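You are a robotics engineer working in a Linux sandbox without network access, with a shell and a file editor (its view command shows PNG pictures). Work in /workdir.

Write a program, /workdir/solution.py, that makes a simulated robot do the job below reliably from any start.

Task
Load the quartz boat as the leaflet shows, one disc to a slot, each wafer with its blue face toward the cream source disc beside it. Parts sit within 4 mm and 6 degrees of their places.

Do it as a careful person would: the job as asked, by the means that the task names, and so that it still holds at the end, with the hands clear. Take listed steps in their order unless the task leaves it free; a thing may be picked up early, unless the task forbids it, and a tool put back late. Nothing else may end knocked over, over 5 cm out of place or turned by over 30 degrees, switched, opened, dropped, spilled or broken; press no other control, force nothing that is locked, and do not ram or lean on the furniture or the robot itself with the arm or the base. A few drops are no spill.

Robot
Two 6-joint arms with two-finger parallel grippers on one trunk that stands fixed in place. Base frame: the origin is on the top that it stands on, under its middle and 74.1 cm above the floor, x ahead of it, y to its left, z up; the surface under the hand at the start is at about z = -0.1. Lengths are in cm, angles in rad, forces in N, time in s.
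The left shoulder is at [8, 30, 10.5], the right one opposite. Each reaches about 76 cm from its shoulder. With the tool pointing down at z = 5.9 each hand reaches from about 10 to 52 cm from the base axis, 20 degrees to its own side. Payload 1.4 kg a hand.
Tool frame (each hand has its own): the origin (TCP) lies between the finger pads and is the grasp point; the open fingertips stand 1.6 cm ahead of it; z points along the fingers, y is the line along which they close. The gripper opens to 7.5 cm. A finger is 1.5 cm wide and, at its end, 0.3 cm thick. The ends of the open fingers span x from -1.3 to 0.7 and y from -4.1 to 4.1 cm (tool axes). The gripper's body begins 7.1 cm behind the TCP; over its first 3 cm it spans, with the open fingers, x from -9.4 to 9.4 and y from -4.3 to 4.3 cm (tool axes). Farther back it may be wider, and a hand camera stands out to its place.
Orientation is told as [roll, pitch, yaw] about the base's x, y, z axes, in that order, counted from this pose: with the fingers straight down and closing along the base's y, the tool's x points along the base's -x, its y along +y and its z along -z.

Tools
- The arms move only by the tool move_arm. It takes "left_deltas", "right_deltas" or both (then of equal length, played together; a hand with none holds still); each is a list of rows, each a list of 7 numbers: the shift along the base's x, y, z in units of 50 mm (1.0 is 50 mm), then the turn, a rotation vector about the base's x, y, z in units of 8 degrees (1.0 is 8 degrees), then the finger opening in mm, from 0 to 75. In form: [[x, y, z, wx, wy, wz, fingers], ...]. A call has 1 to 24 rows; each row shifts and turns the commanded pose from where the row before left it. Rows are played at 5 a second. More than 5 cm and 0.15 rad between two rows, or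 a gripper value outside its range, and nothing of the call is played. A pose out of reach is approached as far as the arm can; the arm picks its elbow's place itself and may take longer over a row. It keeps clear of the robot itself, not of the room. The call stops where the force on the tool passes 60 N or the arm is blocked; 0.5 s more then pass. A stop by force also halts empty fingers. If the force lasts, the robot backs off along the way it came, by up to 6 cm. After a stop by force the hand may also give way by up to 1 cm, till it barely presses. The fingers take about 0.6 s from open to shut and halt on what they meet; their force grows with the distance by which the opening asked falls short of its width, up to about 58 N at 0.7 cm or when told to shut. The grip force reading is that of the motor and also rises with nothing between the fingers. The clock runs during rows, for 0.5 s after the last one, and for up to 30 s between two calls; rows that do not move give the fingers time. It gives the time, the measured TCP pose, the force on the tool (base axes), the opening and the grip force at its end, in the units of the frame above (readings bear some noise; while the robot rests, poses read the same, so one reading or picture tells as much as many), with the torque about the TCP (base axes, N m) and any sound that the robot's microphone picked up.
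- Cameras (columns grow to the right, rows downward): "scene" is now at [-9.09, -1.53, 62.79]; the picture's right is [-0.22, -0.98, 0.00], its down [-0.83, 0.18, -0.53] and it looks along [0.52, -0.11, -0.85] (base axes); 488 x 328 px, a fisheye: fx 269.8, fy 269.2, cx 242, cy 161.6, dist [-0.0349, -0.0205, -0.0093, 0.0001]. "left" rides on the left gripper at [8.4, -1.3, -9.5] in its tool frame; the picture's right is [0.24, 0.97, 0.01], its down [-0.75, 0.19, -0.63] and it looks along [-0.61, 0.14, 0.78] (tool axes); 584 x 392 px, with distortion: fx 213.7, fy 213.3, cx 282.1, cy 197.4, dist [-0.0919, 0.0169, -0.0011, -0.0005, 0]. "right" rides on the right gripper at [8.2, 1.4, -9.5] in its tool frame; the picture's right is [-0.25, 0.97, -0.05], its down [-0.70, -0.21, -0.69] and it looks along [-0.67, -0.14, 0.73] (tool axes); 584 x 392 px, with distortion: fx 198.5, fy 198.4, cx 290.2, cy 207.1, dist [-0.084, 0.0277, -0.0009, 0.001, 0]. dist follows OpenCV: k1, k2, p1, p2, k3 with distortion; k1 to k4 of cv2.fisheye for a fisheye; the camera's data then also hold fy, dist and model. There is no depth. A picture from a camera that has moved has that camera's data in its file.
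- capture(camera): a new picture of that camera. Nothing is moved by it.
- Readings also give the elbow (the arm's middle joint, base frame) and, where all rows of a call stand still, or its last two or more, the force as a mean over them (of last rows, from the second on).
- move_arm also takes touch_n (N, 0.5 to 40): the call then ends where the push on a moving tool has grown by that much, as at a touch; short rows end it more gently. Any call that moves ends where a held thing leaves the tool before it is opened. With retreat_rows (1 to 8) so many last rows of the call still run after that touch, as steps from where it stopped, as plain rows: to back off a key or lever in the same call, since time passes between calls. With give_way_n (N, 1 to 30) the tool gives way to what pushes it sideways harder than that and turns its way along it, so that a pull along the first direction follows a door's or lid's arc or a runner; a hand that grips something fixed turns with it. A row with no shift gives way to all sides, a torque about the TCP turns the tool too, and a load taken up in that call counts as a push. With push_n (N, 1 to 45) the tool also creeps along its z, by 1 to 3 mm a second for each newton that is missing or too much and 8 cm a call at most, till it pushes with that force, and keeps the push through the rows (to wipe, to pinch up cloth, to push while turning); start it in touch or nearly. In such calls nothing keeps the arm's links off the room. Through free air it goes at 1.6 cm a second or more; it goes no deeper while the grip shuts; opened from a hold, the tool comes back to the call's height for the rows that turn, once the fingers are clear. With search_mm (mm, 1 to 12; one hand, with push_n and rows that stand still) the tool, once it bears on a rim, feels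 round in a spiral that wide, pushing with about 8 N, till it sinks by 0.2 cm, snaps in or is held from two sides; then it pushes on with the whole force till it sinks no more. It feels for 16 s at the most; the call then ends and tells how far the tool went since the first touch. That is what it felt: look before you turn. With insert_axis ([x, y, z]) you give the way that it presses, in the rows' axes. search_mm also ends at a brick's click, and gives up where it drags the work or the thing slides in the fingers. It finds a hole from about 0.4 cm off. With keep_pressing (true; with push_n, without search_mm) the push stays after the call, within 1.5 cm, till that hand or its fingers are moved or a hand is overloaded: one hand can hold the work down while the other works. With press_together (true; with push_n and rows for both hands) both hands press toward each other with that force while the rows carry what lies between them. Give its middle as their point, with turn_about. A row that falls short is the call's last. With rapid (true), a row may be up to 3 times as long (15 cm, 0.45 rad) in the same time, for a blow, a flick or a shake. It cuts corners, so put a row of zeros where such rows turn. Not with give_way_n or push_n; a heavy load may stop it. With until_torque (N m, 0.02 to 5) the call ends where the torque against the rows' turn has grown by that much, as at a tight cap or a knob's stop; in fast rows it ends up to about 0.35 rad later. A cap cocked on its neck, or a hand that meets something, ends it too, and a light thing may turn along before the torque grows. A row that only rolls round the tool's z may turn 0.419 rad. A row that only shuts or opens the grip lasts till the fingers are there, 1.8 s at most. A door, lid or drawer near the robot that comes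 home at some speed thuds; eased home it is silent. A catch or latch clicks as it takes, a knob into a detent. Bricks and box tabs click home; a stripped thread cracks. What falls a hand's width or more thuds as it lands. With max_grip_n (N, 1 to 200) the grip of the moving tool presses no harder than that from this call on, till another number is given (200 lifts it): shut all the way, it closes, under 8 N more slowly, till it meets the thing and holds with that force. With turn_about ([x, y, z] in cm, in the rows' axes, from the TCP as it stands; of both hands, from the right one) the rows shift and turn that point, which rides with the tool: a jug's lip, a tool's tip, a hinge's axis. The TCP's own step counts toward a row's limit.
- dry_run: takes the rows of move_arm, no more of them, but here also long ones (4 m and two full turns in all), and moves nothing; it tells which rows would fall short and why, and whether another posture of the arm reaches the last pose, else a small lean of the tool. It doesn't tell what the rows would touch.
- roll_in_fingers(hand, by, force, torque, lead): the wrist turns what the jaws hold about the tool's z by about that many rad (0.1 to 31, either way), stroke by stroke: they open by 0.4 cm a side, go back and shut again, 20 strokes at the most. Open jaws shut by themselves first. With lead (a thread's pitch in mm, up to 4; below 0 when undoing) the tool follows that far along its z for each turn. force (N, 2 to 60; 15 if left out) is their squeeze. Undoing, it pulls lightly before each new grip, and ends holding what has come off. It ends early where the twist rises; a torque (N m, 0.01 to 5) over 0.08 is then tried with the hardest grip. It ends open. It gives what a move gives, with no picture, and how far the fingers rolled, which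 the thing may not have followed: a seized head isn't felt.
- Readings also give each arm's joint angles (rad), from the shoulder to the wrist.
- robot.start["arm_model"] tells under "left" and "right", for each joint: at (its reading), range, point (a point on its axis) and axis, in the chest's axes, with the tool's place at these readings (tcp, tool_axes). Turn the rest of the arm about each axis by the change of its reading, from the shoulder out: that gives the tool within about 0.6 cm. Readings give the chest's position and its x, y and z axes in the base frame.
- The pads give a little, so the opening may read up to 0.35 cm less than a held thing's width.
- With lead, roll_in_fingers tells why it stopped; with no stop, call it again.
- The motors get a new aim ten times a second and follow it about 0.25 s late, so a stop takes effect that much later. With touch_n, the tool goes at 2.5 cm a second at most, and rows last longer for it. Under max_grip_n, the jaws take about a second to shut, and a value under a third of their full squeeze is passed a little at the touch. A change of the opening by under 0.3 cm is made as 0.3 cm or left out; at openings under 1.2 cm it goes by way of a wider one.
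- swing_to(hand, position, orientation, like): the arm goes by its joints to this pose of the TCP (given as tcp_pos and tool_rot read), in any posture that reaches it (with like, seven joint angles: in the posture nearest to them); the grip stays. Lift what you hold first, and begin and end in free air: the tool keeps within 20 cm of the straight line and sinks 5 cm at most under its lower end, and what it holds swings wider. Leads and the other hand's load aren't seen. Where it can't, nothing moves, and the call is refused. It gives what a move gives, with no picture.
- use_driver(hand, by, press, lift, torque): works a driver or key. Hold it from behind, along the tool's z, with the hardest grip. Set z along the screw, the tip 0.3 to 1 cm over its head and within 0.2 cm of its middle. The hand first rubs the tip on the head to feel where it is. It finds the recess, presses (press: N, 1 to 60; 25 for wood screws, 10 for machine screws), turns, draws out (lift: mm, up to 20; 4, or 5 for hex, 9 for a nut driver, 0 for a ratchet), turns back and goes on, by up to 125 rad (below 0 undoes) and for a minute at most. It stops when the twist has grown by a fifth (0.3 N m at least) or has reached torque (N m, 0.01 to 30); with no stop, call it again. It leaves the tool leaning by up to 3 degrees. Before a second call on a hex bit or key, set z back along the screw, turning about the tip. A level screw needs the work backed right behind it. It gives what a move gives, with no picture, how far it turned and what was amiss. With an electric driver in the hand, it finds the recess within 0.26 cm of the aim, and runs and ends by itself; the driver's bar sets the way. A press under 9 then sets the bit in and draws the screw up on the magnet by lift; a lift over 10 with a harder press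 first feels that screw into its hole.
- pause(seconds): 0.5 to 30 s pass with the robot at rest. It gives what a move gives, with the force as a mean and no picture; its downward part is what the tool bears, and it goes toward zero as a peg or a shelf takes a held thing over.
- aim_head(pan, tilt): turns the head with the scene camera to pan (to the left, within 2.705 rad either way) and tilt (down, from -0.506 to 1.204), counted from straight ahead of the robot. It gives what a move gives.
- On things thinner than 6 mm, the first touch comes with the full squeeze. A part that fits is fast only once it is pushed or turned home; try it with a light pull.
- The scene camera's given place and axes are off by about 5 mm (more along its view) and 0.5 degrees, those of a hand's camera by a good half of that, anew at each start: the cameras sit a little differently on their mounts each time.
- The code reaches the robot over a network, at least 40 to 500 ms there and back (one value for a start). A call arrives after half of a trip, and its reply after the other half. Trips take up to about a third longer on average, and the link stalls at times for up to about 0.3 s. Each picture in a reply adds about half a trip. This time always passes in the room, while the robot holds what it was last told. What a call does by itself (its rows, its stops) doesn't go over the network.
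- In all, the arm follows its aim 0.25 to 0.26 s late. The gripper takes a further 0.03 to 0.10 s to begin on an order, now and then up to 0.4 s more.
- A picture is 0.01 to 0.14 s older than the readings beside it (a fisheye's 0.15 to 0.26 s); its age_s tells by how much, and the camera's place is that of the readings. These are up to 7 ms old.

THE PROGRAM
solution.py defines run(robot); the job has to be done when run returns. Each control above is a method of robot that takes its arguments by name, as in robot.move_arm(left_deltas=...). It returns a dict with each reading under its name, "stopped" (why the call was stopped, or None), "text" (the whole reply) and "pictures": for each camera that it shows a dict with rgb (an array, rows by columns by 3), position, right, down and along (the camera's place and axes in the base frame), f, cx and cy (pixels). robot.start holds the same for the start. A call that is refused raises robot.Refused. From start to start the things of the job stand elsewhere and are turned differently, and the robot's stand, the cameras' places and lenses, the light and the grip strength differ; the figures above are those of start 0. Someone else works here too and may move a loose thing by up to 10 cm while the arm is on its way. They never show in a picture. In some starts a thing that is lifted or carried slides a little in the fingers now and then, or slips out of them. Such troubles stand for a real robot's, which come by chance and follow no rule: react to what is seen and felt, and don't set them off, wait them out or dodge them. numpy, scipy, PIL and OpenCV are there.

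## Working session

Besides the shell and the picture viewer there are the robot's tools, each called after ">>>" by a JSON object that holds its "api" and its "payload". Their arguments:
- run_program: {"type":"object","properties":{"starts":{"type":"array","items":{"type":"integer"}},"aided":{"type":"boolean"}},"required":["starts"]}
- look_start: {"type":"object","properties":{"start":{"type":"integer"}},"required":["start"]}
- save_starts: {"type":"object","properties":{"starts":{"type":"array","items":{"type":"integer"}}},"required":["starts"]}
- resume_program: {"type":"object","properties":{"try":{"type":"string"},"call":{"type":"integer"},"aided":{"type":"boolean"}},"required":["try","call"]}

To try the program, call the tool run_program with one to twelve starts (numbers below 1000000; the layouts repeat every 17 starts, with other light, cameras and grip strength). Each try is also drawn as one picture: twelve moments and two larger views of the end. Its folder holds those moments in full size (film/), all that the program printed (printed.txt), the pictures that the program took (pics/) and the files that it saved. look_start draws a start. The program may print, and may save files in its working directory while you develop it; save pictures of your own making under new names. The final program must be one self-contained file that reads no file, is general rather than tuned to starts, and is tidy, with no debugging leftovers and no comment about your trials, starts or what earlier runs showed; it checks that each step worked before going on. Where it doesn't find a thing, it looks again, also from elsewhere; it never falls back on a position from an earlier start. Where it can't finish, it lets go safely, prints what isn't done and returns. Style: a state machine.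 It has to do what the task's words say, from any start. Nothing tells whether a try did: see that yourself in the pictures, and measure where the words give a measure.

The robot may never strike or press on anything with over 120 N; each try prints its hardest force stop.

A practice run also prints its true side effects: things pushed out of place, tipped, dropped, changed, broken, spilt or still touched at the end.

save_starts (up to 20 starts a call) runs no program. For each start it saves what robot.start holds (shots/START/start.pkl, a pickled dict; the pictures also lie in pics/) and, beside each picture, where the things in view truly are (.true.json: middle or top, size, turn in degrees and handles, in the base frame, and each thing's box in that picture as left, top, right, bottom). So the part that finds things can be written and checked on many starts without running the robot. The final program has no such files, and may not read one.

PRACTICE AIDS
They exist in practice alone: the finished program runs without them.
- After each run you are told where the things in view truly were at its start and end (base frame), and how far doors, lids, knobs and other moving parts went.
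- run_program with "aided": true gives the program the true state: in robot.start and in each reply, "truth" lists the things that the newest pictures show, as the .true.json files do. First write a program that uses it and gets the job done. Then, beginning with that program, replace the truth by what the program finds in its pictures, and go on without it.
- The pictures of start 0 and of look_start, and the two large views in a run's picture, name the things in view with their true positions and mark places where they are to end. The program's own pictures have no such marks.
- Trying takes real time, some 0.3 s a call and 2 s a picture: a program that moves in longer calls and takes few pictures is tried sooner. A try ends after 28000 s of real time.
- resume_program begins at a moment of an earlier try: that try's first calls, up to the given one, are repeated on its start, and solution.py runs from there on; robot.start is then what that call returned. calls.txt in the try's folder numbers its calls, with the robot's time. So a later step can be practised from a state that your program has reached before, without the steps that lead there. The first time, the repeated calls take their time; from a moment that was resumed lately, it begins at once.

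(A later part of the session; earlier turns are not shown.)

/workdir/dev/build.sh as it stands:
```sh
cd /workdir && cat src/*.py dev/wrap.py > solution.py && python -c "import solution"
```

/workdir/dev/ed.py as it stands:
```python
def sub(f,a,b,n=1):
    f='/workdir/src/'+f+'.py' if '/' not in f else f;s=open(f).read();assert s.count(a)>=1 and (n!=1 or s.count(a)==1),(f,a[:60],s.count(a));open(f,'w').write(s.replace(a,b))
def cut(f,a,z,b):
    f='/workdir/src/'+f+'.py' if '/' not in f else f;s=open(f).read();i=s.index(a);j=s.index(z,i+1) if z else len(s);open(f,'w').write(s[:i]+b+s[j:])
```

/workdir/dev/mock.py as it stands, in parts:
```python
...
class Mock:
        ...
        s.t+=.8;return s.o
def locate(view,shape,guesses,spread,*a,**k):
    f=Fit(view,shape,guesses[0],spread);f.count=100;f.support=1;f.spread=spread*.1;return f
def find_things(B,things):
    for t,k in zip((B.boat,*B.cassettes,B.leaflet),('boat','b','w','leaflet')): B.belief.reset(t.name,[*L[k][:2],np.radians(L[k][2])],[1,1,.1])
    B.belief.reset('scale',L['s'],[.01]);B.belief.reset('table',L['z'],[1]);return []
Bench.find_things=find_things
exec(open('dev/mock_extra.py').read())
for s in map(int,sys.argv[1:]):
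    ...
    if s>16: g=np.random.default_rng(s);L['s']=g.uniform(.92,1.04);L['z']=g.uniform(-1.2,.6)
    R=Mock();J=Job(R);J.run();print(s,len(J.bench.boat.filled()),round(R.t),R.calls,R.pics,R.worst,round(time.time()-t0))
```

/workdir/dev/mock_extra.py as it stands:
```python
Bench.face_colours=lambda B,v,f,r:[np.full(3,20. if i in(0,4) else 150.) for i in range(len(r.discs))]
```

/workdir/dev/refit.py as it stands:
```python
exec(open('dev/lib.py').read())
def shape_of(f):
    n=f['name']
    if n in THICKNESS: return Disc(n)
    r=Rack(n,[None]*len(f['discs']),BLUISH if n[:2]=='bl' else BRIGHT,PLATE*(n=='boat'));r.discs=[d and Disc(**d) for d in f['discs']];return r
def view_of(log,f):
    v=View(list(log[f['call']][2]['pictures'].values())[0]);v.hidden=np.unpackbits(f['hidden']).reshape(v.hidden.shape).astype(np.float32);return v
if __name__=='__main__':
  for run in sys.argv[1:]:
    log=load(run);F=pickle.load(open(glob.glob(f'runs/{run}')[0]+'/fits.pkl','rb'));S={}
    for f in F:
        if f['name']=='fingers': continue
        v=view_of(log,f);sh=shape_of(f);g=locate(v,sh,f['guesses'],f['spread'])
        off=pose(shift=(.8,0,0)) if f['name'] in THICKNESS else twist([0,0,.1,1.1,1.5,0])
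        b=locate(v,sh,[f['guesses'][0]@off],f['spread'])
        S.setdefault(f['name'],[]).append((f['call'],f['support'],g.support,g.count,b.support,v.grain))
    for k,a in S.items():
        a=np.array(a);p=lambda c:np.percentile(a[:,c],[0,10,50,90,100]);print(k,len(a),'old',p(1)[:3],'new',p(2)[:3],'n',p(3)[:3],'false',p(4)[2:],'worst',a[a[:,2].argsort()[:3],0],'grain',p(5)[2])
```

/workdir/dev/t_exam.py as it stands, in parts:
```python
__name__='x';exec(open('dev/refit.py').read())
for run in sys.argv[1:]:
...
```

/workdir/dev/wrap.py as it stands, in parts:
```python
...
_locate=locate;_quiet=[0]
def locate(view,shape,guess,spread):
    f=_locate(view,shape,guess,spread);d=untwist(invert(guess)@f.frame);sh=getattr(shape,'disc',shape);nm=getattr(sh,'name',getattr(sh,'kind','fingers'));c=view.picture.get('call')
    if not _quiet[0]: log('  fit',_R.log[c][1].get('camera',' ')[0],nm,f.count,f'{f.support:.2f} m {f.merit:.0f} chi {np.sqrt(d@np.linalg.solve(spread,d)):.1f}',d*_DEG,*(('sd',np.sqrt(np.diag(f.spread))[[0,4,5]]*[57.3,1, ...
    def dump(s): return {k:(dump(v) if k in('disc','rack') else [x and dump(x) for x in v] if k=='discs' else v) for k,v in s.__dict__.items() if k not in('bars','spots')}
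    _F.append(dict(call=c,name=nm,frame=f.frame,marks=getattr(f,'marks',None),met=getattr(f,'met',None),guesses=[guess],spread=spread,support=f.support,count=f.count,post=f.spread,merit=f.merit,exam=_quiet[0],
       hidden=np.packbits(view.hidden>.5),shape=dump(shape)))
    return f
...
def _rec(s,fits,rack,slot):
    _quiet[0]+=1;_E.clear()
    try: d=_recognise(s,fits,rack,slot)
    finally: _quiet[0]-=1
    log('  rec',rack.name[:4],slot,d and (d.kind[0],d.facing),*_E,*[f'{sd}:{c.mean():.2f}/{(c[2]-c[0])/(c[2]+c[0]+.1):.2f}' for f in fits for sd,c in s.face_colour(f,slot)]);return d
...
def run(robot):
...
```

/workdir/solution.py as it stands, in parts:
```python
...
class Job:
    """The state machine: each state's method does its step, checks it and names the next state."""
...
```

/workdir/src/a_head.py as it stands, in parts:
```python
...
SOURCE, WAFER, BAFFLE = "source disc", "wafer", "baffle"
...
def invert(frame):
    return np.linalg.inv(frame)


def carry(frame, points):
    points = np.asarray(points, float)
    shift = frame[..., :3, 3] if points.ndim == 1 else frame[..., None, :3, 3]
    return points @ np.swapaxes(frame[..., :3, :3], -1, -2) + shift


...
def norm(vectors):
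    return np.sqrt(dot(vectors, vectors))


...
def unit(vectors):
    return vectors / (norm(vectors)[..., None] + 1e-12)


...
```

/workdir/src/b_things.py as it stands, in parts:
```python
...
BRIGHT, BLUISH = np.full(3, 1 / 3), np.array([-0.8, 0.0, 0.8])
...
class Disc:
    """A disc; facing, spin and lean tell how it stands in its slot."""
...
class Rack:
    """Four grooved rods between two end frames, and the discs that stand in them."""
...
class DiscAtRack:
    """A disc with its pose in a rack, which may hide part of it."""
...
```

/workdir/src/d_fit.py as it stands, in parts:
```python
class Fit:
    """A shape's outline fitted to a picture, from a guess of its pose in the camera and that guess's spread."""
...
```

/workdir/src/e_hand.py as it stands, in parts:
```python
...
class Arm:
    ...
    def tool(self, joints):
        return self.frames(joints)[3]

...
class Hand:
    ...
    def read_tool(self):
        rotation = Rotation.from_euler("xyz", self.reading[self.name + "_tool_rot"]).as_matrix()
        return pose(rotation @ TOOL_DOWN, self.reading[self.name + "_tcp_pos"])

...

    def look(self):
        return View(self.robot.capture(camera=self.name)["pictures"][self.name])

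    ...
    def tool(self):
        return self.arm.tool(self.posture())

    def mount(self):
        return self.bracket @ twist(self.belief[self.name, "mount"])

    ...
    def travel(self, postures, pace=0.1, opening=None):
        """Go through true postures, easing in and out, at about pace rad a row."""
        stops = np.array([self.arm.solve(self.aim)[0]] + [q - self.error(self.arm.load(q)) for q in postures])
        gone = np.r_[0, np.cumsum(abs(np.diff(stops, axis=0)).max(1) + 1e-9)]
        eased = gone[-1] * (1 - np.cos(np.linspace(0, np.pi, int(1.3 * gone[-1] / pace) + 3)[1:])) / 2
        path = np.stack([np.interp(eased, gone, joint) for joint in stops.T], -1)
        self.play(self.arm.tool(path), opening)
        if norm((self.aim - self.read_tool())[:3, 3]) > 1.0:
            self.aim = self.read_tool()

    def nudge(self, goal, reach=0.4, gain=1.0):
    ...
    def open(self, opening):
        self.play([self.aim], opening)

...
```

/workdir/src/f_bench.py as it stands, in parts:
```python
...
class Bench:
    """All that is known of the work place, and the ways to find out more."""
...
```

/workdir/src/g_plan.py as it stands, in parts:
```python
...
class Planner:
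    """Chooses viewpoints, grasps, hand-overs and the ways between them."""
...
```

```bash
cd /workdir && export OMP_NUM_THREADS=1 OPENBLAS_NUM_THREADS=1; python - <<'E'
exec(open('dev/ed.py').read())
sub('e_hand','''        if norm((self.aim - self.read_tool())[:3, 3]) > 1.0:
            self.aim = self.read_tool()
''','''        if self.held_up():
            self.aim = self.read_tool()
''')
sub('e_hand','''    def look(self):''','''    def held_up(self):
        """Whether the tool trails its command by more than friction accounts for."""
        return norm((self.aim - self.read_tool())[:3, 3]) > 1.0

    def look(self):''')
cut('dev/mock.py','def locate(','    for t,k in zip','''def locate(view,shape,guess,spread):
    f=Fit(view,shape,guess,spread);f.count=f.merit=100;f.support=float(FAIL.uniform()>=float(os.environ.get('P',0)));f.spread=spread*.1;return f
FAIL=np.random.default_rng(0)
def find_things(B):
''')
open('dev/mock_extra.py','w').write('''def _rec(B,fits,r,k):
    if r.tone is BLUISH and k in(0,4) and r.discs[k] and not J.planner.meetings: return Disc(BAFFLE)
    return r.discs[k]
Bench.recognise=_rec
W=[];_wp=Planner.watchpoint
def wp(s,hand,frame,others):
    q=_wp(s,hand,frame,others);e=carry(invert(frame)@hand.arm.tool(q),hand.mount()[:3,3]);W.append((abs(unit(e)[0]),unit(e)[2],norm(e)));return q
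Planner.watchpoint=wp
''')
sub('dev/mock.py','round(time.time()-t0))','round(time.time()-t0),np.min(W,0),np.max(W,0));W.clear()')
E
(python dev/mock.py 0 1 2 3 4 5 6 7 8 > tmp/m1.txt 2>&1 & python dev/mock.py 9 10 11 12 13 14 15 16 > tmp/m2.txt 2>&1; wait); cat tmp/m1.txt tmp/m2.txt | cut -c1-200
```

```text
The boat is loaded as the leaflet shows.
0 11 939 324 221 (0.11, 2) 23 [ 0.78  0.44 21.  ] [ 0.9   0.44 32.  ]
The boat is loaded as the leaflet shows.
1 11 938 318 226 (-0.02, 18) 25 [ 0.78  0.44 25.  ] [ 0.9   0.44 25.  ]
The boat is loaded as the leaflet shows.
2 11 851 298 211 (0.11, 2) 23 [ 0.78  0.44 25.  ] [ 0.9   0.44 25.  ]
The boat is loaded as the leaflet shows.
3 11 873 307 216 (0.11, 2) 22 [ 0.78  0.44 25.  ] [ 0.9   0.44 25.  ]
The boat is loaded as the leaflet shows.
4 11 850 301 216 (0.11, 2) 22 [ 0.78  0.44 21.  ] [ 0.9   0.44 25.  ]
The boat is loaded as the leaflet shows.
5 11 799 286 206 (0.11, 2) 21 [ 0.87  0.44 21.  ] [ 0.9   0.44 25.  ]
The boat is loaded as the leaflet shows.
6 11 880 301 211 (0.11, 2) 23 [ 0.76  0.44 21.  ] [ 0.9   0.62 25.  ]
The boat is loaded as the leaflet shows.
7 11 792 280 191 (0.11, 2) 19 [ 0.87  0.44 25.  ] [ 0.9   0.44 25.  ]
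The boat is loaded as the leaflet shows.
8 11 982 346 241 (0.09, 33) 24 [ 0.78  0.44 21.  ] [ 0.9   0.44 25.  ]
The boat is loaded as the leaflet shows.
9 11 775 265 191 (0.09, 162) 22 [ 0.78  0.44 25.  ] [ 0.9   0.44 32.  ]
The boat is loaded as the leaflet shows.
10 11 896 307 211 (0.11, 2) 23 [ 0.78  0.44 25.  ] [ 0.9   0.44 25.  ]
The boat is loaded as the leaflet shows.
11 11 829 291 206 (0.11, 2) 24 [ 0.87  0.44 25.  ] [ 0.9   0.44 25.  ]
The boat is loaded as the leaflet shows.
12 11 915 314 221 (0.0, 211) 23 [ 0.87  0.44 25.  ] [ 0.9   0.44 25.  ]
The boat is loaded as the leaflet shows.
13 11 873 297 206 (0.11, 2) 25 [ 0.87  0.44 21.  ] [ 0.9   0.44 25.  ]
The boat is loaded as the leaflet shows.
14 11 804 280 206 (-0.01, 20) 22 [ 0.78  0.44 21.  ] [ 0.9   0.44 25.  ]
The boat is loaded as the leaflet shows.
15 11 895 311 221 (0.11, 2) 23 [ 0.78  0.44 21.  ] [ 0.9   0.44 25.  ]
The boat is loaded as the leaflet shows.
16 11 815 290 211 (0.11, 2) 21 [ 0.78  0.44 21.  ] [ 0.9   0.44 25.  ]
```

```bash
cd /workdir && sh dev/build.sh && echo built && python - <<'E'
exec(open('dev/ed.py').read())
cut('dev/refit.py','def shape_of','def view_of','''def shape_of(f):
    def rack(d):
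        r=Rack(d['name'],[None]*len(d['discs']),BLUISH if d['name'][:2]=='bl' else BRIGHT,d['stand']);r.discs=[x and Disc(**x) for x in d['discs']];return r
    d=f['shape']
    return DiscAtRack(Disc(**d['disc']),rack(d['rack']),d['frame'],d['slot']) if 'rack' in d else rack(d) if 'discs' in d else Disc(**d)
''')
E
```

```text
built
```

>>> {"api": "run_program", "payload": {"starts": [11,30,14,12,16,17,18,19], "aided": true}}

```text
start 11: the program crashed; ended at 16 s after 10 calls; force stops 0; side effects: none; picture: runs/010_start11/film.png
truly, at the start (base frame, cm): carbide baffle middle [46.8, -37.8, 5.6], turned 23.0 degrees; device wafer middle [35.9, 14.7, 5.4], turned 31.0 degrees; source disc middle [46.0, -35.9, 5.6], turned 23.0 degrees; device wafer middle [34.8, 16.5, 5.4], turned 31.0 degrees; device wafer middle [33.7, 18.4, 5.4], turned 31.0 degrees; source disc middle [45.2, -33.9, 5.6], turned 23.0 degrees; device wafer middle [32.6, 20.2, 5.4], turned 31.0 degrees; device wafer middle [31.5, 22.0, 5.4], turned 31.0 degrees; source disc middle [44.3, -32.0, 5.6], turned 23.0 degrees; device wafer middle [30.4, 23.8, 5.4], turned 31.0 degrees; carbide baffle middle [43.5, -30.0, 5.6], turned 23.0 degrees; transfer cassette middle [45.2, -33.9, 1.9], turned -67.0 degrees; transfer cassette middle [33.2, 19.3, 1.9], turned -59.0 degrees; quartz boat middle [34.5, -5.7, 2.6], turned -85.0 degrees; leaflet middle [62.9, -8.3, 12.4], turned -89.0 degrees; swab tub middle [64.8, 57.9, 6.4], turned -120.0 degrees
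truly, at the end (base frame, cm): carbide baffle middle [46.8, -37.8, 5.6], turned 23.0 degrees; device wafer middle [35.9, 14.7, 5.4], turned 31.0 degrees; source disc middle [46.0, -35.9, 5.6], turned 23.0 degrees; device wafer middle [34.8, 16.5, 5.4], turned 31.0 degrees; device wafer middle [33.7, 18.4, 5.4], turned 31.0 degrees; source disc middle [45.2, -33.9, 5.6], turned 23.0 degrees; device wafer middle [32.6, 20.2, 5.4], turned 31.0 degrees; device wafer middle [31.5, 22.0, 5.4], turned 31.0 degrees; source disc middle [44.3, -32.0, 5.6], turned 23.0 degrees; device wafer middle [30.4, 23.8, 5.4], turned 31.0 degrees; carbide baffle middle [43.5, -30.0, 5.6], turned 23.0 degrees; transfer cassette middle [33.2, 19.3, 1.9], turned -59.0 degrees; transfer cassette middle [45.2, -33.9, 1.9], turned -67.0 degrees
Traceback (most recent call last):
  File "solution.py", line 1664, in run
    try: _run(_R)
         ~~~~^^^^
  File "solution.py", line 1599, in run
    Job(robot).run()
    ~~~~~~~~~~~~~~^^
  File "solution.py", line 1250, in run
    state = getattr(self, state.name.lower())()
  File "solution.py", line 1651, in f
    if name in('locate','identify'): log('   ',{t.name:s.belief[t.name]*[1,1,57.3] for t in s.bench.racks+[s.bench.leaflet] if t.name in s.belief.spans},s.bench.scale,s.bench.table)
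                                                                                                                                         ^^^^^^^^
AttributeError: 'Job' object has no attribute 'belief'

start 30: the program crashed; ended at 16 s after 10 calls; force stops 0; side effects: none; picture: runs/010_start30/film.png
truly, at the start (base frame, cm): carbide baffle middle [32.8, -42.6, 5.8], turned -2.0 degrees; device wafer middle [40.7, 12.2, 5.7], turned 3.0 degrees; source disc middle [32.8, -40.5, 5.8], turned -2.0 degrees; device wafer middle [40.6, 14.3, 5.7], turned 3.0 degrees; device wafer middle [40.5, 16.3, 5.7], turned 3.0 degrees; source disc middle [32.9, -38.5, 5.8], turned -2.0 degrees; device wafer middle [40.4, 18.4, 5.7], turned 3.0 degrees; device wafer middle [40.3, 20.4, 5.7], turned 3.0 degrees; source disc middle [33.0, -36.4, 5.8], turned -2.0 degrees; device wafer middle [40.2, 22.5, 5.7], turned 3.0 degrees; carbide baffle middle [33.1, -34.3, 5.8], turned -2.0 degrees; transfer cassette middle [32.9, -38.5, 2.2], turned -92.0 degrees; transfer cassette middle [40.4, 17.3, 2.2], turned -87.0 degrees; quartz boat middle [28.6, -9.5, 3.0], turned -105.0 degrees; leaflet middle [56.1, -4.4, 12.5], turned -111.0 degrees; swab tub middle [77.7, 39.0, 6.3], turned -153.0 degrees
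truly, at the end (base frame, cm): carbide baffle middle [32.8, -42.6, 5.8], turned -2.0 degrees; device wafer middle [40.7, 12.2, 5.7], turned 3.0 degrees; source disc middle [32.8, -40.5, 5.8], turned -2.0 degrees; device wafer middle [40.6, 14.3, 5.7], turned 3.0 degrees; device wafer middle [40.5, 16.3, 5.7], turned 3.0 degrees; source disc middle [32.9, -38.5, 5.8], turned -2.0 degrees; device wafer middle [40.4, 18.4, 5.7], turned 3.0 degrees; device wafer middle [40.3, 20.4, 5.7], turned 3.0 degrees; source disc middle [33.0, -36.4, 5.8], turned -2.0 degrees; device wafer middle [40.2, 22.5, 5.7], turned 3.0 degrees; carbide baffle middle [33.1, -34.3, 5.8], turned -2.0 degrees; transfer cassette middle [32.9, -38.5, 2.2], turned -92.0 degrees
Traceback (most recent call last):
  File "solution.py", line 1664, in run
    try: _run(_R)
         ~~~~^^^^
  File "solution.py", line 1599, in run
    Job(robot).run()
    ~~~~~~~~~~~~~~^^
  File "solution.py", line 1250, in run
    state = getattr(self, state.name.lower())()
  File "solution.py", line 1651, in f
    if name in('locate','identify'): log('   ',{t.name:s.belief[t.name]*[1,1,57.3] for t in s.bench.racks+[s.bench.leaflet] if t.name in s.belief.spans},s.bench.scale,s.bench.table)
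                                                                                                                                         ^^^^^^^^
AttributeError: 'Job' object has no attribute 'belief'

start 14: the program crashed; ended at 24 s after 11 calls; force stops 0; side effects: none; picture: runs/010_start14/film.png
truly, at the start (base frame, cm): carbide baffle middle [30.4, -47.8, 5.7], turned -26.0 degrees; device wafer middle [33.2, 13.9, 5.6], turned -25.0 degrees; source disc middle [31.4, -45.8, 5.7], turned -26.0 degrees; device wafer middle [34.1, 15.9, 5.6], turned -25.0 degrees; device wafer middle [35.0, 17.9, 5.6], turned -25.0 degrees; source disc middle [32.3, -43.8, 5.7], turned -26.0 degrees; device wafer middle [35.9, 19.8, 5.6], turned -25.0 degrees; device wafer middle [36.9, 21.8, 5.6], turned -25.0 degrees; source disc middle [33.3, -41.9, 5.7], turned -26.0 degrees; device wafer middle [37.8, 23.8, 5.6], turned -25.0 degrees; carbide baffle middle [34.3, -39.9, 5.7], turned -26.0 degrees; transfer cassette middle [35.5, 18.9, 1.9], turned -115.0 degrees; transfer cassette middle [32.4, -43.8, 1.9], turned -116.0 degrees; swab tub middle [60.1, 48.3, 6.7], turned -48.0 degrees; cleanroom wipe middle [24.8, -95.5, 11.5], its own corners [[31.4, -87.0, 11.5], [16.7, -88.9, 11.5], [18.3, -103.5, 11.5], [32.9, -101.5, 12.0]], 100% lying open
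truly, at the end (base frame, cm): carbide baffle middle [30.4, -47.8, 5.7], turned -26.0 degrees; device wafer middle [33.2, 13.9, 5.6], turned -25.0 degrees; source disc middle [31.4, -45.8, 5.7], turned -26.0 degrees; device wafer middle [34.1, 15.9, 5.6], turned -25.0 degrees; device wafer middle [35.0, 17.9, 5.6], turned -25.0 degrees; source disc middle [32.3, -43.8, 5.7], turned -26.0 degrees; device wafer middle [35.9, 19.8, 5.6], turned -25.0 degrees; device wafer middle [36.9, 21.8, 5.6], turned -25.0 degrees; source disc middle [33.3, -41.9, 5.7], turned -26.0 degrees; device wafer middle [37.8, 23.8, 5.6], turned -25.0 degrees; carbide baffle middle [34.3, -39.9, 5.7], turned -26.0 degrees; leaflet middle [54.4, -20.4, 12.1], turned -76.0 degrees; transfer cassette middle [35.5, 18.9, 1.9], turned -115.0 degrees; transfer cassette middle [32.4, -43.8, 1.9], turned -116.0 degrees; quartz boat middle [30.2, -15.1, 2.7], turned -86.0 degrees
Traceback (most recent call last):
  File "solution.py", line 1664, in run
    try: _run(_R)
         ~~~~^^^^
  File "solution.py", line 1599, in run
    Job(robot).run()
    ~~~~~~~~~~~~~~^^
  File "solution.py", line 1250, in run
    state = getattr(self, state.name.lower())()
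  File "solution.py", line 1651, in f
    if name in('locate','identify'): log('   ',{t.name:s.belief[t.name]*[1,1,57.3] for t in s.bench.racks+[s.bench.leaflet] if t.name in s.belief.spans},s.bench.scale,s.bench.table)
                                                                                                                                         ^^^^^^^^
AttributeError: 'Job' object has no attribute 'belief'

start 12: the program crashed; ended at 20 s after 11 calls; force stops 0; side effects: none; picture: runs/010_start12/film.png
truly, at the start (base frame, cm): carbide baffle middle [36.1, -22.9, 6.0], turned -36.0 degrees; device wafer middle [24.4, 29.4, 5.9], turned 3.0 degrees; source disc middle [37.3, -21.1, 6.0], turned -36.0 degrees; device wafer middle [24.3, 31.6, 5.9], turned 3.0 degrees; device wafer middle [24.1, 33.7, 5.9], turned 3.0 degrees; source disc middle [38.6, -19.4, 6.0], turned -36.0 degrees; device wafer middle [24.0, 35.9, 5.9], turned 3.0 degrees; device wafer middle [23.9, 38.0, 5.9], turned 3.0 degrees; source disc middle [39.8, -17.6, 6.0], turned -36.0 degrees; device wafer middle [23.8, 40.1, 5.9], turned 3.0 degrees; carbide baffle middle [41.1, -15.9, 6.0], turned -36.0 degrees; transfer cassette middle [38.6, -19.4, 2.3], turned -126.0 degrees; transfer cassette middle [24.1, 34.8, 2.3], turned -87.0 degrees; wafer carrier middle [62.0, -44.1, 0.6], turned -85.0 degrees; quartz boat middle [28.3, 9.4, 3.1], turned -88.0 degrees; leaflet middle [53.4, 18.4, 12.2], turned -94.0 degrees
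truly, at the end (base frame, cm): carbide baffle middle [36.1, -22.9, 6.0], turned -36.0 degrees; device wafer middle [24.4, 29.4, 5.9], turned 3.0 degrees; source disc middle [37.3, -21.1, 6.0], turned -36.0 degrees; device wafer middle [24.3, 31.6, 5.9], turned 3.0 degrees; device wafer middle [24.1, 33.7, 5.9], turned 3.0 degrees; source disc middle [38.6, -19.4, 6.0], turned -36.0 degrees; device wafer middle [24.0, 35.9, 5.9], turned 3.0 degrees; device wafer middle [23.9, 38.0, 5.9], turned 3.0 degrees; source disc middle [39.8, -17.6, 6.0], turned -36.0 degrees; device wafer middle [23.8, 40.1, 5.9], turned 3.0 degrees; carbide baffle middle [41.1, -15.9, 6.0], turned -36.0 degrees; leaflet middle [53.4, 18.4, 12.2], turned -94.0 degrees; transfer cassette middle [24.1, 34.8, 2.3], turned -87.0 degrees; transfer cassette middle [38.6, -19.4, 2.3], turned -126.0 degrees
Traceback (most recent call last):
  File "solution.py", line 1664, in run
    try: _run(_R)
         ~~~~^^^^
  File "solution.py", line 1599, in run
    Job(robot).run()
    ~~~~~~~~~~~~~~^^
  File "solution.py", line 1250, in run
    state = getattr(self, state.name.lower())()
  File "solution.py", line 1651, in f
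    if name in('locate','identify'): log('   ',{t.name:s.belief[t.name]*[1,1,57.3] for t in s.bench.racks+[s.bench.leaflet] if t.name in s.belief.spans},s.bench.scale,s.bench.table)
                                                                                                                                         ^^^^^^^^
AttributeError: 'Job' object has no attribute 'belief'

start 16: the program crashed; ended at 21 s after 11 calls; force stops 0; side effects: none; picture: runs/010_start16/film.png
truly, at the start (base frame, cm): carbide baffle middle [34.2, -44.5, 5.2], turned -33.0 degrees; device wafer middle [28.7, 14.4, 5.1], turned -33.0 degrees; source disc middle [35.4, -42.8, 5.2], turned -33.0 degrees; device wafer middle [29.9, 16.2, 5.1], turned -33.0 degrees; device wafer middle [31.0, 17.9, 5.1], turned -33.0 degrees; source disc middle [36.5, -41.0, 5.2], turned -33.0 degrees; device wafer middle [32.2, 19.7, 5.1], turned -33.0 degrees; device wafer middle [33.3, 21.4, 5.1], turned -33.0 degrees; source disc middle [37.7, -39.3, 5.2], turned -33.0 degrees; device wafer middle [34.5, 23.2, 5.1], turned -33.0 degrees; carbide baffle middle [38.8, -37.6, 5.2], turned -33.0 degrees; transfer cassette middle [31.6, 18.8, 1.5], turned -123.0 degrees; transfer cassette middle [36.5, -41.0, 1.5], turned -123.0 degrees; cleanroom wipe middle [20.2, -92.0, 11.2], its own corners [[27.8, -84.4, 11.2], [13.1, -84.4, 11.2], [12.7, -99.2, 11.2], [27.4, -99.1, 11.7]], 100% lying open; swab tub middle [74.5, 44.0, 6.3], turned -99.0 degrees; quartz boat middle [36.0, -13.0, 2.3], turned -93.0 degrees
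truly, at the end (base frame, cm): carbide baffle middle [34.2, -44.5, 5.2], turned -33.0 degrees; device wafer middle [28.7, 14.4, 5.1], turned -33.0 degrees; source disc middle [35.4, -42.8, 5.2], turned -33.0 degrees; device wafer middle [29.9, 16.2, 5.1], turned -33.0 degrees; device wafer middle [31.0, 17.9, 5.1], turned -33.0 degrees; source disc middle [36.5, -41.0, 5.2], turned -33.0 degrees; device wafer middle [32.2, 19.7, 5.1], turned -33.0 degrees; device wafer middle [33.3, 21.4, 5.1], turned -33.0 degrees; source disc middle [37.7, -39.3, 5.2], turned -33.0 degrees; device wafer middle [34.5, 23.2, 5.1], turned -33.0 degrees; carbide baffle middle [38.8, -37.6, 5.2], turned -33.0 degrees
truly, parts that move: wafer unit top drawer slides from 0 (shut) to 408 (open) mm: 0 at the start, 0 to 0 on the way, 0 at the end
Traceback (most recent call last):
  File "solution.py", line 1664, in run
    try: _run(_R)
         ~~~~^^^^
  File "solution.py", line 1599, in run
    Job(robot).run()
    ~~~~~~~~~~~~~~^^
  File "solution.py", line 1250, in run
    state = getattr(self, state.name.lower())()
  File "solution.py", line 1651, in f
    if name in('locate','identify'): log('   ',{t.name:s.belief[t.name]*[1,1,57.3] for t in s.bench.racks+[s.bench.leaflet] if t.name in s.belief.spans},s.bench.scale,s.bench.table)
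                                                                                                                                         ^^^^^^^^
AttributeError: 'Job' object has no attribute 'belief'

start 17: the program crashed; ended at 18 s after 10 calls; force stops 0; side effects: none; picture: runs/010_start17/film.png
truly, at the start (base frame, cm): carbide baffle middle [40.7, -38.0, 5.9], turned 48.0 degrees; device wafer middle [27.1, 18.6, 5.8], turned -1.0 degrees; source disc middle [39.2, -36.6, 5.9], turned 48.0 degrees; device wafer middle [27.1, 20.7, 5.8], turned -1.0 degrees; device wafer middle [27.2, 22.8, 5.8], turned -1.0 degrees; source disc middle [37.6, -35.2, 5.9], turned 48.0 degrees; device wafer middle [27.2, 24.8, 5.8], turned -1.0 degrees; device wafer middle [27.3, 26.9, 5.8], turned -1.0 degrees; source disc middle [36.0, -33.8, 5.9], turned 48.0 degrees; device wafer middle [27.3, 29.0, 5.8], turned -1.0 degrees; carbide baffle middle [34.5, -32.4, 5.9], turned 48.0 degrees; transfer cassette middle [37.6, -35.2, 2.3], turned -42.0 degrees; transfer cassette middle [27.2, 23.8, 2.3], turned -91.0 degrees; quartz boat middle [36.6, -7.4, 3.0], turned -79.0 degrees; leaflet middle [62.8, -12.9, 12.8], turned -80.0 degrees; swab tub middle [60.4, 57.4, 6.4], turned -137.0 degrees
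truly, at the end (base frame, cm): carbide baffle middle [40.7, -38.0, 5.9], turned 48.0 degrees; device wafer middle [27.1, 18.6, 5.8], turned -1.0 degrees; source disc middle [39.2, -36.6, 5.9], turned 48.0 degrees; device wafer middle [27.1, 20.7, 5.8], turned -1.0 degrees; device wafer middle [27.2, 22.8, 5.8], turned -1.0 degrees; source disc middle [37.6, -35.2, 5.9], turned 48.0 degrees; device wafer middle [27.2, 24.8, 5.8], turned -1.0 degrees; device wafer middle [27.3, 26.9, 5.8], turned -1.0 degrees; source disc middle [36.0, -33.8, 5.9], turned 48.0 degrees; device wafer middle [27.3, 29.0, 5.8], turned -1.0 degrees; carbide baffle middle [34.5, -32.4, 5.9], turned 48.0 degrees; transfer cassette middle [37.6, -35.2, 2.3], turned -42.0 degrees
Traceback (most recent call last):
  File "solution.py", line 1664, in run
    try: _run(_R)
         ~~~~^^^^
  File "solution.py", line 1599, in run
    Job(robot).run()
    ~~~~~~~~~~~~~~^^
  File "solution.py", line 1250, in run
    state = getattr(self, state.name.lower())()
  File "solution.py", line 1651, in f
    if name in('locate','identify'): log('   ',{t.name:s.belief[t.name]*[1,1,57.3] for t in s.bench.racks+[s.bench.leaflet] if t.name in s.belief.spans},s.bench.scale,s.bench.table)
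                                                                                                                                         ^^^^^^^^
AttributeError: 'Job' object has no attribute 'belief'

start 18: the program crashed; ended at 24 s after 11 calls; force stops 0; side effects: none; picture: runs/010_start18/film.png
truly, at the start (base frame, cm): carbide baffle middle [38.0, -56.3, 5.2], turned 45.0 degrees; device wafer middle [20.6, 2.2, 5.1], turned 48.0 degrees; source disc middle [36.5, -54.8, 5.2], turned 45.0 degrees; device wafer middle [19.0, 3.6, 5.1], turned 48.0 degrees; device wafer middle [17.4, 5.0, 5.1], turned 48.0 degrees; source disc middle [35.0, -53.3, 5.2], turned 45.0 degrees; device wafer middle [15.8, 6.5, 5.1], turned 48.0 degrees; device wafer middle [14.2, 7.9, 5.1], turned 48.0 degrees; source disc middle [33.5, -51.8, 5.2], turned 45.0 degrees; device wafer middle [12.6, 9.3, 5.1], turned 48.0 degrees; carbide baffle middle [31.9, -50.2, 5.2], turned 45.0 degrees; swab tub middle [34.8, 47.1, 5.5], turned -69.0 degrees; transfer cassette middle [35.0, -53.3, 1.5], turned -45.0 degrees; transfer cassette middle [16.6, 5.7, 1.5], turned -42.0 degrees
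truly, at the end (base frame, cm): carbide baffle middle [38.0, -56.3, 5.2], turned 45.0 degrees; device wafer middle [20.6, 2.2, 5.1], turned 48.0 degrees; source disc middle [36.5, -54.8, 5.2], turned 45.0 degrees; device wafer middle [19.0, 3.6, 5.1], turned 48.0 degrees; device wafer middle [17.4, 5.0, 5.1], turned 48.0 degrees; source disc middle [35.0, -53.3, 5.2], turned 45.0 degrees; device wafer middle [15.8, 6.5, 5.1], turned 48.0 degrees; device wafer middle [14.2, 7.9, 5.1], turned 48.0 degrees; source disc middle [33.5, -51.8, 5.2], turned 45.0 degrees; device wafer middle [12.6, 9.3, 5.1], turned 48.0 degrees; carbide baffle middle [31.9, -50.2, 5.2], turned 45.0 degrees; swab tub middle [34.8, 47.1, 5.5], turned -69.0 degrees; quartz boat middle [34.5, -21.3, 2.3], turned -60.0 degrees
Traceback (most recent call last):
  File "solution.py", line 1664, in run
    try: _run(_R)
         ~~~~^^^^
  File "solution.py", line 1599, in run
    Job(robot).run()
    ~~~~~~~~~~~~~~^^
  File "solution.py", line 1250, in run
    state = getattr(self, state.name.lower())()
  File "solution.py", line 1651, in f
    if name in('locate','identify'): log('   ',{t.name:s.belief[t.name]*[1,1,57.3] for t in s.bench.racks+[s.bench.leaflet] if t.name in s.belief.spans},s.bench.scale,s.bench.table)
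                                                                                                                                         ^^^^^^^^
AttributeError: 'Job' object has no attribute 'belief'

start 19: the program crashed; ended at 15 s after 10 calls; force stops 0; side effects: none; picture: runs/010_start19/film.png
truly, at the start (base frame, cm): carbide baffle middle [27.0, -21.5, 5.8], turned -32.0 degrees; device wafer middle [36.5, 33.4, 5.7], turned -48.0 degrees; source disc middle [28.1, -19.7, 5.8], turned -32.0 degrees; device wafer middle [38.1, 34.9, 5.7], turned -48.0 degrees; device wafer middle [39.7, 36.4, 5.7], turned -48.0 degrees; source disc middle [29.3, -17.8, 5.8], turned -32.0 degrees; device wafer middle [41.4, 37.9, 5.7], turned -48.0 degrees; device wafer middle [43.0, 39.4, 5.7], turned -48.0 degrees; source disc middle [30.4, -16.0, 5.8], turned -32.0 degrees; device wafer middle [44.6, 40.8, 5.7], turned -48.0 degrees; carbide baffle middle [31.6, -14.1, 5.8], turned -32.0 degrees; transfer cassette middle [40.6, 37.2, 2.0], turned -138.0 degrees; transfer cassette middle [29.3, -17.8, 2.0], turned -122.0 degrees; quartz boat middle [34.5, 8.3, 2.8], turned -105.0 degrees; wafer carrier middle [51.6, -52.6, 0.2], turned -102.0 degrees; leaflet middle [59.7, -8.2, 12.9], turned -109.0 degrees
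truly, at the end (base frame, cm): carbide baffle middle [27.0, -21.5, 5.8], turned -32.0 degrees; device wafer middle [36.5, 33.4, 5.7], turned -48.0 degrees; source disc middle [28.1, -19.7, 5.8], turned -32.0 degrees; device wafer middle [38.1, 34.9, 5.7], turned -48.0 degrees; device wafer middle [39.7, 36.4, 5.7], turned -48.0 degrees; source disc middle [29.3, -17.8, 5.8], turned -32.0 degrees; device wafer middle [41.4, 37.9, 5.7], turned -48.0 degrees; device wafer middle [43.0, 39.4, 5.7], turned -48.0 degrees; source disc middle [30.4, -16.0, 5.8], turned -32.0 degrees; device wafer middle [44.6, 40.8, 5.7], turned -48.0 degrees; carbide baffle middle [31.6, -14.1, 5.8], turned -32.0 degrees
Traceback (most recent call last):
  File "solution.py", line 1664, in run
    try: _run(_R)
         ~~~~^^^^
  File "solution.py", line 1599, in run
    Job(robot).run()
    ~~~~~~~~~~~~~~^^
  File "solution.py", line 1250, in run
    state = getattr(self, state.name.lower())()
  File "solution.py", line 1651, in f
    if name in('locate','identify'): log('   ',{t.name:s.belief[t.name]*[1,1,57.3] for t in s.bench.racks+[s.bench.leaflet] if t.name in s.belief.spans},s.bench.scale,s.bench.table)
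                                                                                                                                         ^^^^^^^^
AttributeError: 'Job' object has no attribute 'belief'
```

```bash
cd /workdir && export OMP_NUM_THREADS=1 OPENBLAS_NUM_THREADS=1; sed -i 's/s\.belief/s.bench.belief/g' dev/wrap.py; python - <<'E'
exec(open('dev/ed.py').read())
sub('dev/mock.py',"    R=Mock();J=Job(R)","""    if os.environ.get('WRAP'):
        exec(open('dev/wrap.py').read());os.chdir('tmp');_i=Job.__init__
        def init(s,r): globals()['J']=s;_i(s,r)
        Job.__init__=init;run(Mock());break
    R=Mock();J=Job(R)""")
E
cat > dev/build.sh <<'E'
export OMP_NUM_THREADS=1 OPENBLAS_NUM_THREADS=1
cd /workdir && cat src/*.py dev/wrap.py > solution.py && python -c "import solution" && WRAP=1 python dev/mock.py 7 && echo built
E
sh dev/build.sh
```

```text
The boat is loaded as the leaflet shows.
built
```

>>> {"api": "run_program", "payload": {"starts": [11,30,14,12], "aided": true}}

```text
start 11: the program ran to its end; ended at 1000 s after 592 calls; force stops 0; side effects: none; picture: runs/011_start11/film.png
truly, at the start (base frame, cm): carbide baffle middle [46.8, -37.8, 5.6], turned 23.0 degrees; device wafer middle [35.9, 14.7, 5.4], turned 31.0 degrees; source disc middle [46.0, -35.9, 5.6], turned 23.0 degrees; device wafer middle [34.8, 16.5, 5.4], turned 31.0 degrees; device wafer middle [33.7, 18.4, 5.4], turned 31.0 degrees; source disc middle [45.2, -33.9, 5.6], turned 23.0 degrees; device wafer middle [32.6, 20.2, 5.4], turned 31.0 degrees; device wafer middle [31.5, 22.0, 5.4], turned 31.0 degrees; source disc middle [44.3, -32.0, 5.6], turned 23.0 degrees; device wafer middle [30.4, 23.8, 5.4], turned 31.0 degrees;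 carbide baffle middle [43.5, -30.0, 5.6], turned 23.0 degrees; transfer cassette middle [45.2, -33.9, 1.9], turned -67.0 degrees; transfer cassette middle [33.2, 19.3, 1.9], turned -59.0 degrees; quartz boat middle [34.5, -5.7, 2.6], turned -85.0 degrees; leaflet middle [62.9, -8.3, 12.4], turned -89.0 degrees; swab tub middle [64.8, 57.9, 6.4], turned -120.0 degrees
truly, at the end (base frame, cm): carbide baffle middle [33.6, 6.5, 6.4], turned 5.0 degrees; device wafer middle [34.8, -8.3, 6.2], turned 5.0 degrees; source disc middle [35.0, -10.4, 6.4], turned 5.0 degrees; device wafer middle [33.7, 4.4, 6.2], turned 5.0 degrees; device wafer middle [34.3, -1.9, 6.2], turned 5.0 degrees; source disc middle [33.9, 2.3, 6.3], turned 5.0 degrees; device wafer middle [34.1, 0.2, 6.2], turned -175.0 degrees; device wafer middle [35.2, -12.5, 6.2], turned -175.0 degrees; source disc middle [34.5, -4.0, 6.4], turned 5.0 degrees; device wafer middle [34.6, -6.2, 6.2], turned -175.0 degrees; carbide baffle middle [35.4, -14.7, 6.4], turned 5.0 degrees; transfer cassette middle [33.2, 19.3, 1.9], turned -59.0 degrees; transfer cassette middle [45.1, -33.8, 1.9], turned -67.0 degrees
The boat is loaded as the leaflet shows.

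start 30: the program ran to its end; ended at 1066 s after 620 calls; force stops 0; side effects: none; picture: runs/011_start30/film.png
truly, at the start (base frame, cm): carbide baffle middle [32.8, -42.6, 5.8], turned -2.0 degrees; device wafer middle [40.7, 12.2, 5.7], turned 3.0 degrees; source disc middle [32.8, -40.5, 5.8], turned -2.0 degrees; device wafer middle [40.6, 14.3, 5.7], turned 3.0 degrees; device wafer middle [40.5, 16.3, 5.7], turned 3.0 degrees; source disc middle [32.9, -38.5, 5.8], turned -2.0 degrees; device wafer middle [40.4, 18.4, 5.7], turned 3.0 degrees; device wafer middle [40.3, 20.4, 5.7], turned 3.0 degrees; source disc middle [33.0, -36.4, 5.8], turned -2.0 degrees; device wafer middle [40.2, 22.5, 5.7], turned 3.0 degrees; carbide baffle middle [33.1, -34.3, 5.8], turned -2.0 degrees; transfer cassette middle [32.9, -38.5, 2.2], turned -92.0 degrees; transfer cassette middle [40.4, 17.3, 2.2], turned -87.0 degrees; quartz boat middle [28.6, -9.5, 3.0], turned -105.0 degrees; leaflet middle [56.1, -4.4, 12.5], turned -111.0 degrees; swab tub middle [77.7, 39.0, 6.3], turned -153.0 degrees
truly, at the end (base frame, cm): carbide baffle middle [26.4, -17.9, 6.6], turned 164.0 degrees; device wafer middle [27.0, -15.8, 6.5], turned 166.0 degrees; source disc middle [27.5, -13.9, 6.6], turned 166.0 degrees; device wafer middle [30.0, -3.8, 6.5], turned 165.0 degrees; device wafer middle [28.5, -9.9, 6.5], turned 166.0 degrees; source disc middle [29.0, -7.9, 6.6], turned 166.0 degrees; device wafer middle [31.1, 0.1, 6.5], turned -15.0 degrees; device wafer middle [29.5, -5.9, 6.5], turned -15.0 degrees; source disc middle [30.5, -1.9, 6.6], turned 166.0 degrees; device wafer middle [28.0, -11.9, 6.5], turned -14.0 degrees; carbide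 baffle middle [31.6, 2.1, 6.6], turned 159.0 degrees; transfer cassette middle [32.9, -38.4, 2.2], turned -93.0 degrees
The boat is loaded as the leaflet shows.

start 14: the program ran to its end; ended at 1322 s after 668 calls; force stops 0; side effects: none; picture: runs/011_start14/film.png
truly, at the start (base frame, cm): carbide baffle middle [30.4, -47.8, 5.7], turned -26.0 degrees; device wafer middle [33.2, 13.9, 5.6], turned -25.0 degrees; source disc middle [31.4, -45.8, 5.7], turned -26.0 degrees; device wafer middle [34.1, 15.9, 5.6], turned -25.0 degrees; device wafer middle [35.0, 17.9, 5.6], turned -25.0 degrees; source disc middle [32.3, -43.8, 5.7], turned -26.0 degrees; device wafer middle [35.9, 19.8, 5.6], turned -25.0 degrees; device wafer middle [36.9, 21.8, 5.6], turned -25.0 degrees; source disc middle [33.3, -41.9, 5.7], turned -26.0 degrees; device wafer middle [37.8, 23.8, 5.6], turned -25.0 degrees; carbide baffle middle [34.3, -39.9, 5.7], turned -26.0 degrees; transfer cassette middle [35.5, 18.9, 1.9], turned -115.0 degrees; transfer cassette middle [32.4, -43.8, 1.9], turned -116.0 degrees; swab tub middle [60.1, 48.3, 6.7], turned -48.0 degrees; cleanroom wipe middle [24.8, -95.5, 11.5], its own corners [[31.4, -87.0, 11.5], [16.7, -88.9, 11.5], [18.3, -103.5, 11.5], [32.9, -101.5, 12.0]], 100% lying open
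truly, at the end (base frame, cm): carbide baffle middle [29.3, -2.6, 6.5], turned 4.0 degrees; device wafer middle [30.0, -11.3, 6.4], turned 4.0 degrees; source disc middle [29.7, -6.9, 6.5], turned 4.0 degrees; device wafer middle [30.7, -22.2, 6.4], turned -176.0 degrees; device wafer middle [30.4, -17.9, 6.4], turned 4.0 degrees; source disc middle [30.1, -13.4, 6.5], turned 4.0 degrees; device wafer middle [29.8, -9.1, 6.4], turned -176.0 degrees; device wafer middle [29.5, -4.7, 6.4], turned 4.0 degrees; source disc middle [30.6, -20.0, 6.6], turned 4.0 degrees; device wafer middle [30.3, -15.6, 6.4], turned -176.0 degrees; carbide baffle middle [30.9, -24.3, 6.5], turned 4.0 degrees; leaflet middle [54.4, -20.4, 12.1], turned -76.0 degrees; transfer cassette middle [35.4, 18.9, 1.9], turned -115.0 degrees
The boat is loaded as the leaflet shows.

start 12: the program ran to its end; ended at 1372 s after 751 calls; force stops 0; side effects: none; picture: runs/011_start12/film.png
truly, at the start (base frame, cm): carbide baffle middle [36.1, -22.9, 6.0], turned -36.0 degrees; device wafer middle [24.4, 29.4, 5.9], turned 3.0 degrees; source disc middle [37.3, -21.1, 6.0], turned -36.0 degrees; device wafer middle [24.3, 31.6, 5.9], turned 3.0 degrees; device wafer middle [24.1, 33.7, 5.9], turned 3.0 degrees; source disc middle [38.6, -19.4, 6.0], turned -36.0 degrees; device wafer middle [24.0, 35.9, 5.9], turned 3.0 degrees; device wafer middle [23.9, 38.0, 5.9], turned 3.0 degrees; source disc middle [39.8, -17.6, 6.0], turned -36.0 degrees; device wafer middle [23.8, 40.1, 5.9], turned 3.0 degrees; carbide baffle middle [41.1, -15.9, 6.0], turned -36.0 degrees; transfer cassette middle [38.6, -19.4, 2.3], turned -126.0 degrees; transfer cassette middle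 [24.1, 34.8, 2.3], turned -87.0 degrees; wafer carrier middle [62.0, -44.1, 0.6], turned -85.0 degrees; quartz boat middle [28.3, 9.4, 3.1], turned -88.0 degrees; leaflet middle [53.4, 18.4, 12.2], turned -94.0 degrees
truly, at the end (base frame, cm): carbide baffle middle [28.6, 0.2, 6.8], turned -178.0 degrees; device wafer middle [28.6, 2.4, 6.7], turned -178.0 degrees; source disc middle [28.3, 11.0, 6.8], turned -175.0 degrees; device wafer middle [28.4, 8.8, 6.7], turned -178.0 degrees; device wafer middle [28.1, 15.2, 6.7], turned -178.0 degrees; source disc middle [28.5, 4.6, 6.8], turned 2.0 degrees; device wafer middle [28.2, 13.0, 6.7], turned 2.0 degrees; device wafer middle [28.0, 19.5, 6.7], turned 2.0 degrees; source disc middle [28.1, 17.4, 6.8], turned 2.0 degrees; device wafer middle [28.4, 6.7, 6.7], turned 2.0 degrees; carbide baffle middle [28.0, 21.6, 6.8], turned 2.0 degrees; leaflet middle [53.4, 18.4, 12.2], turned -94.0 degrees; transfer cassette middle [24.1, 34.8, 2.3], turned -87.0 degrees; transfer cassette middle [38.6, -19.4, 2.3], turned -126.0 degrees
Setback in INSPECT: the boat is not loaded as it was thought to be
The boat is loaded as the leaflet shows.
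```

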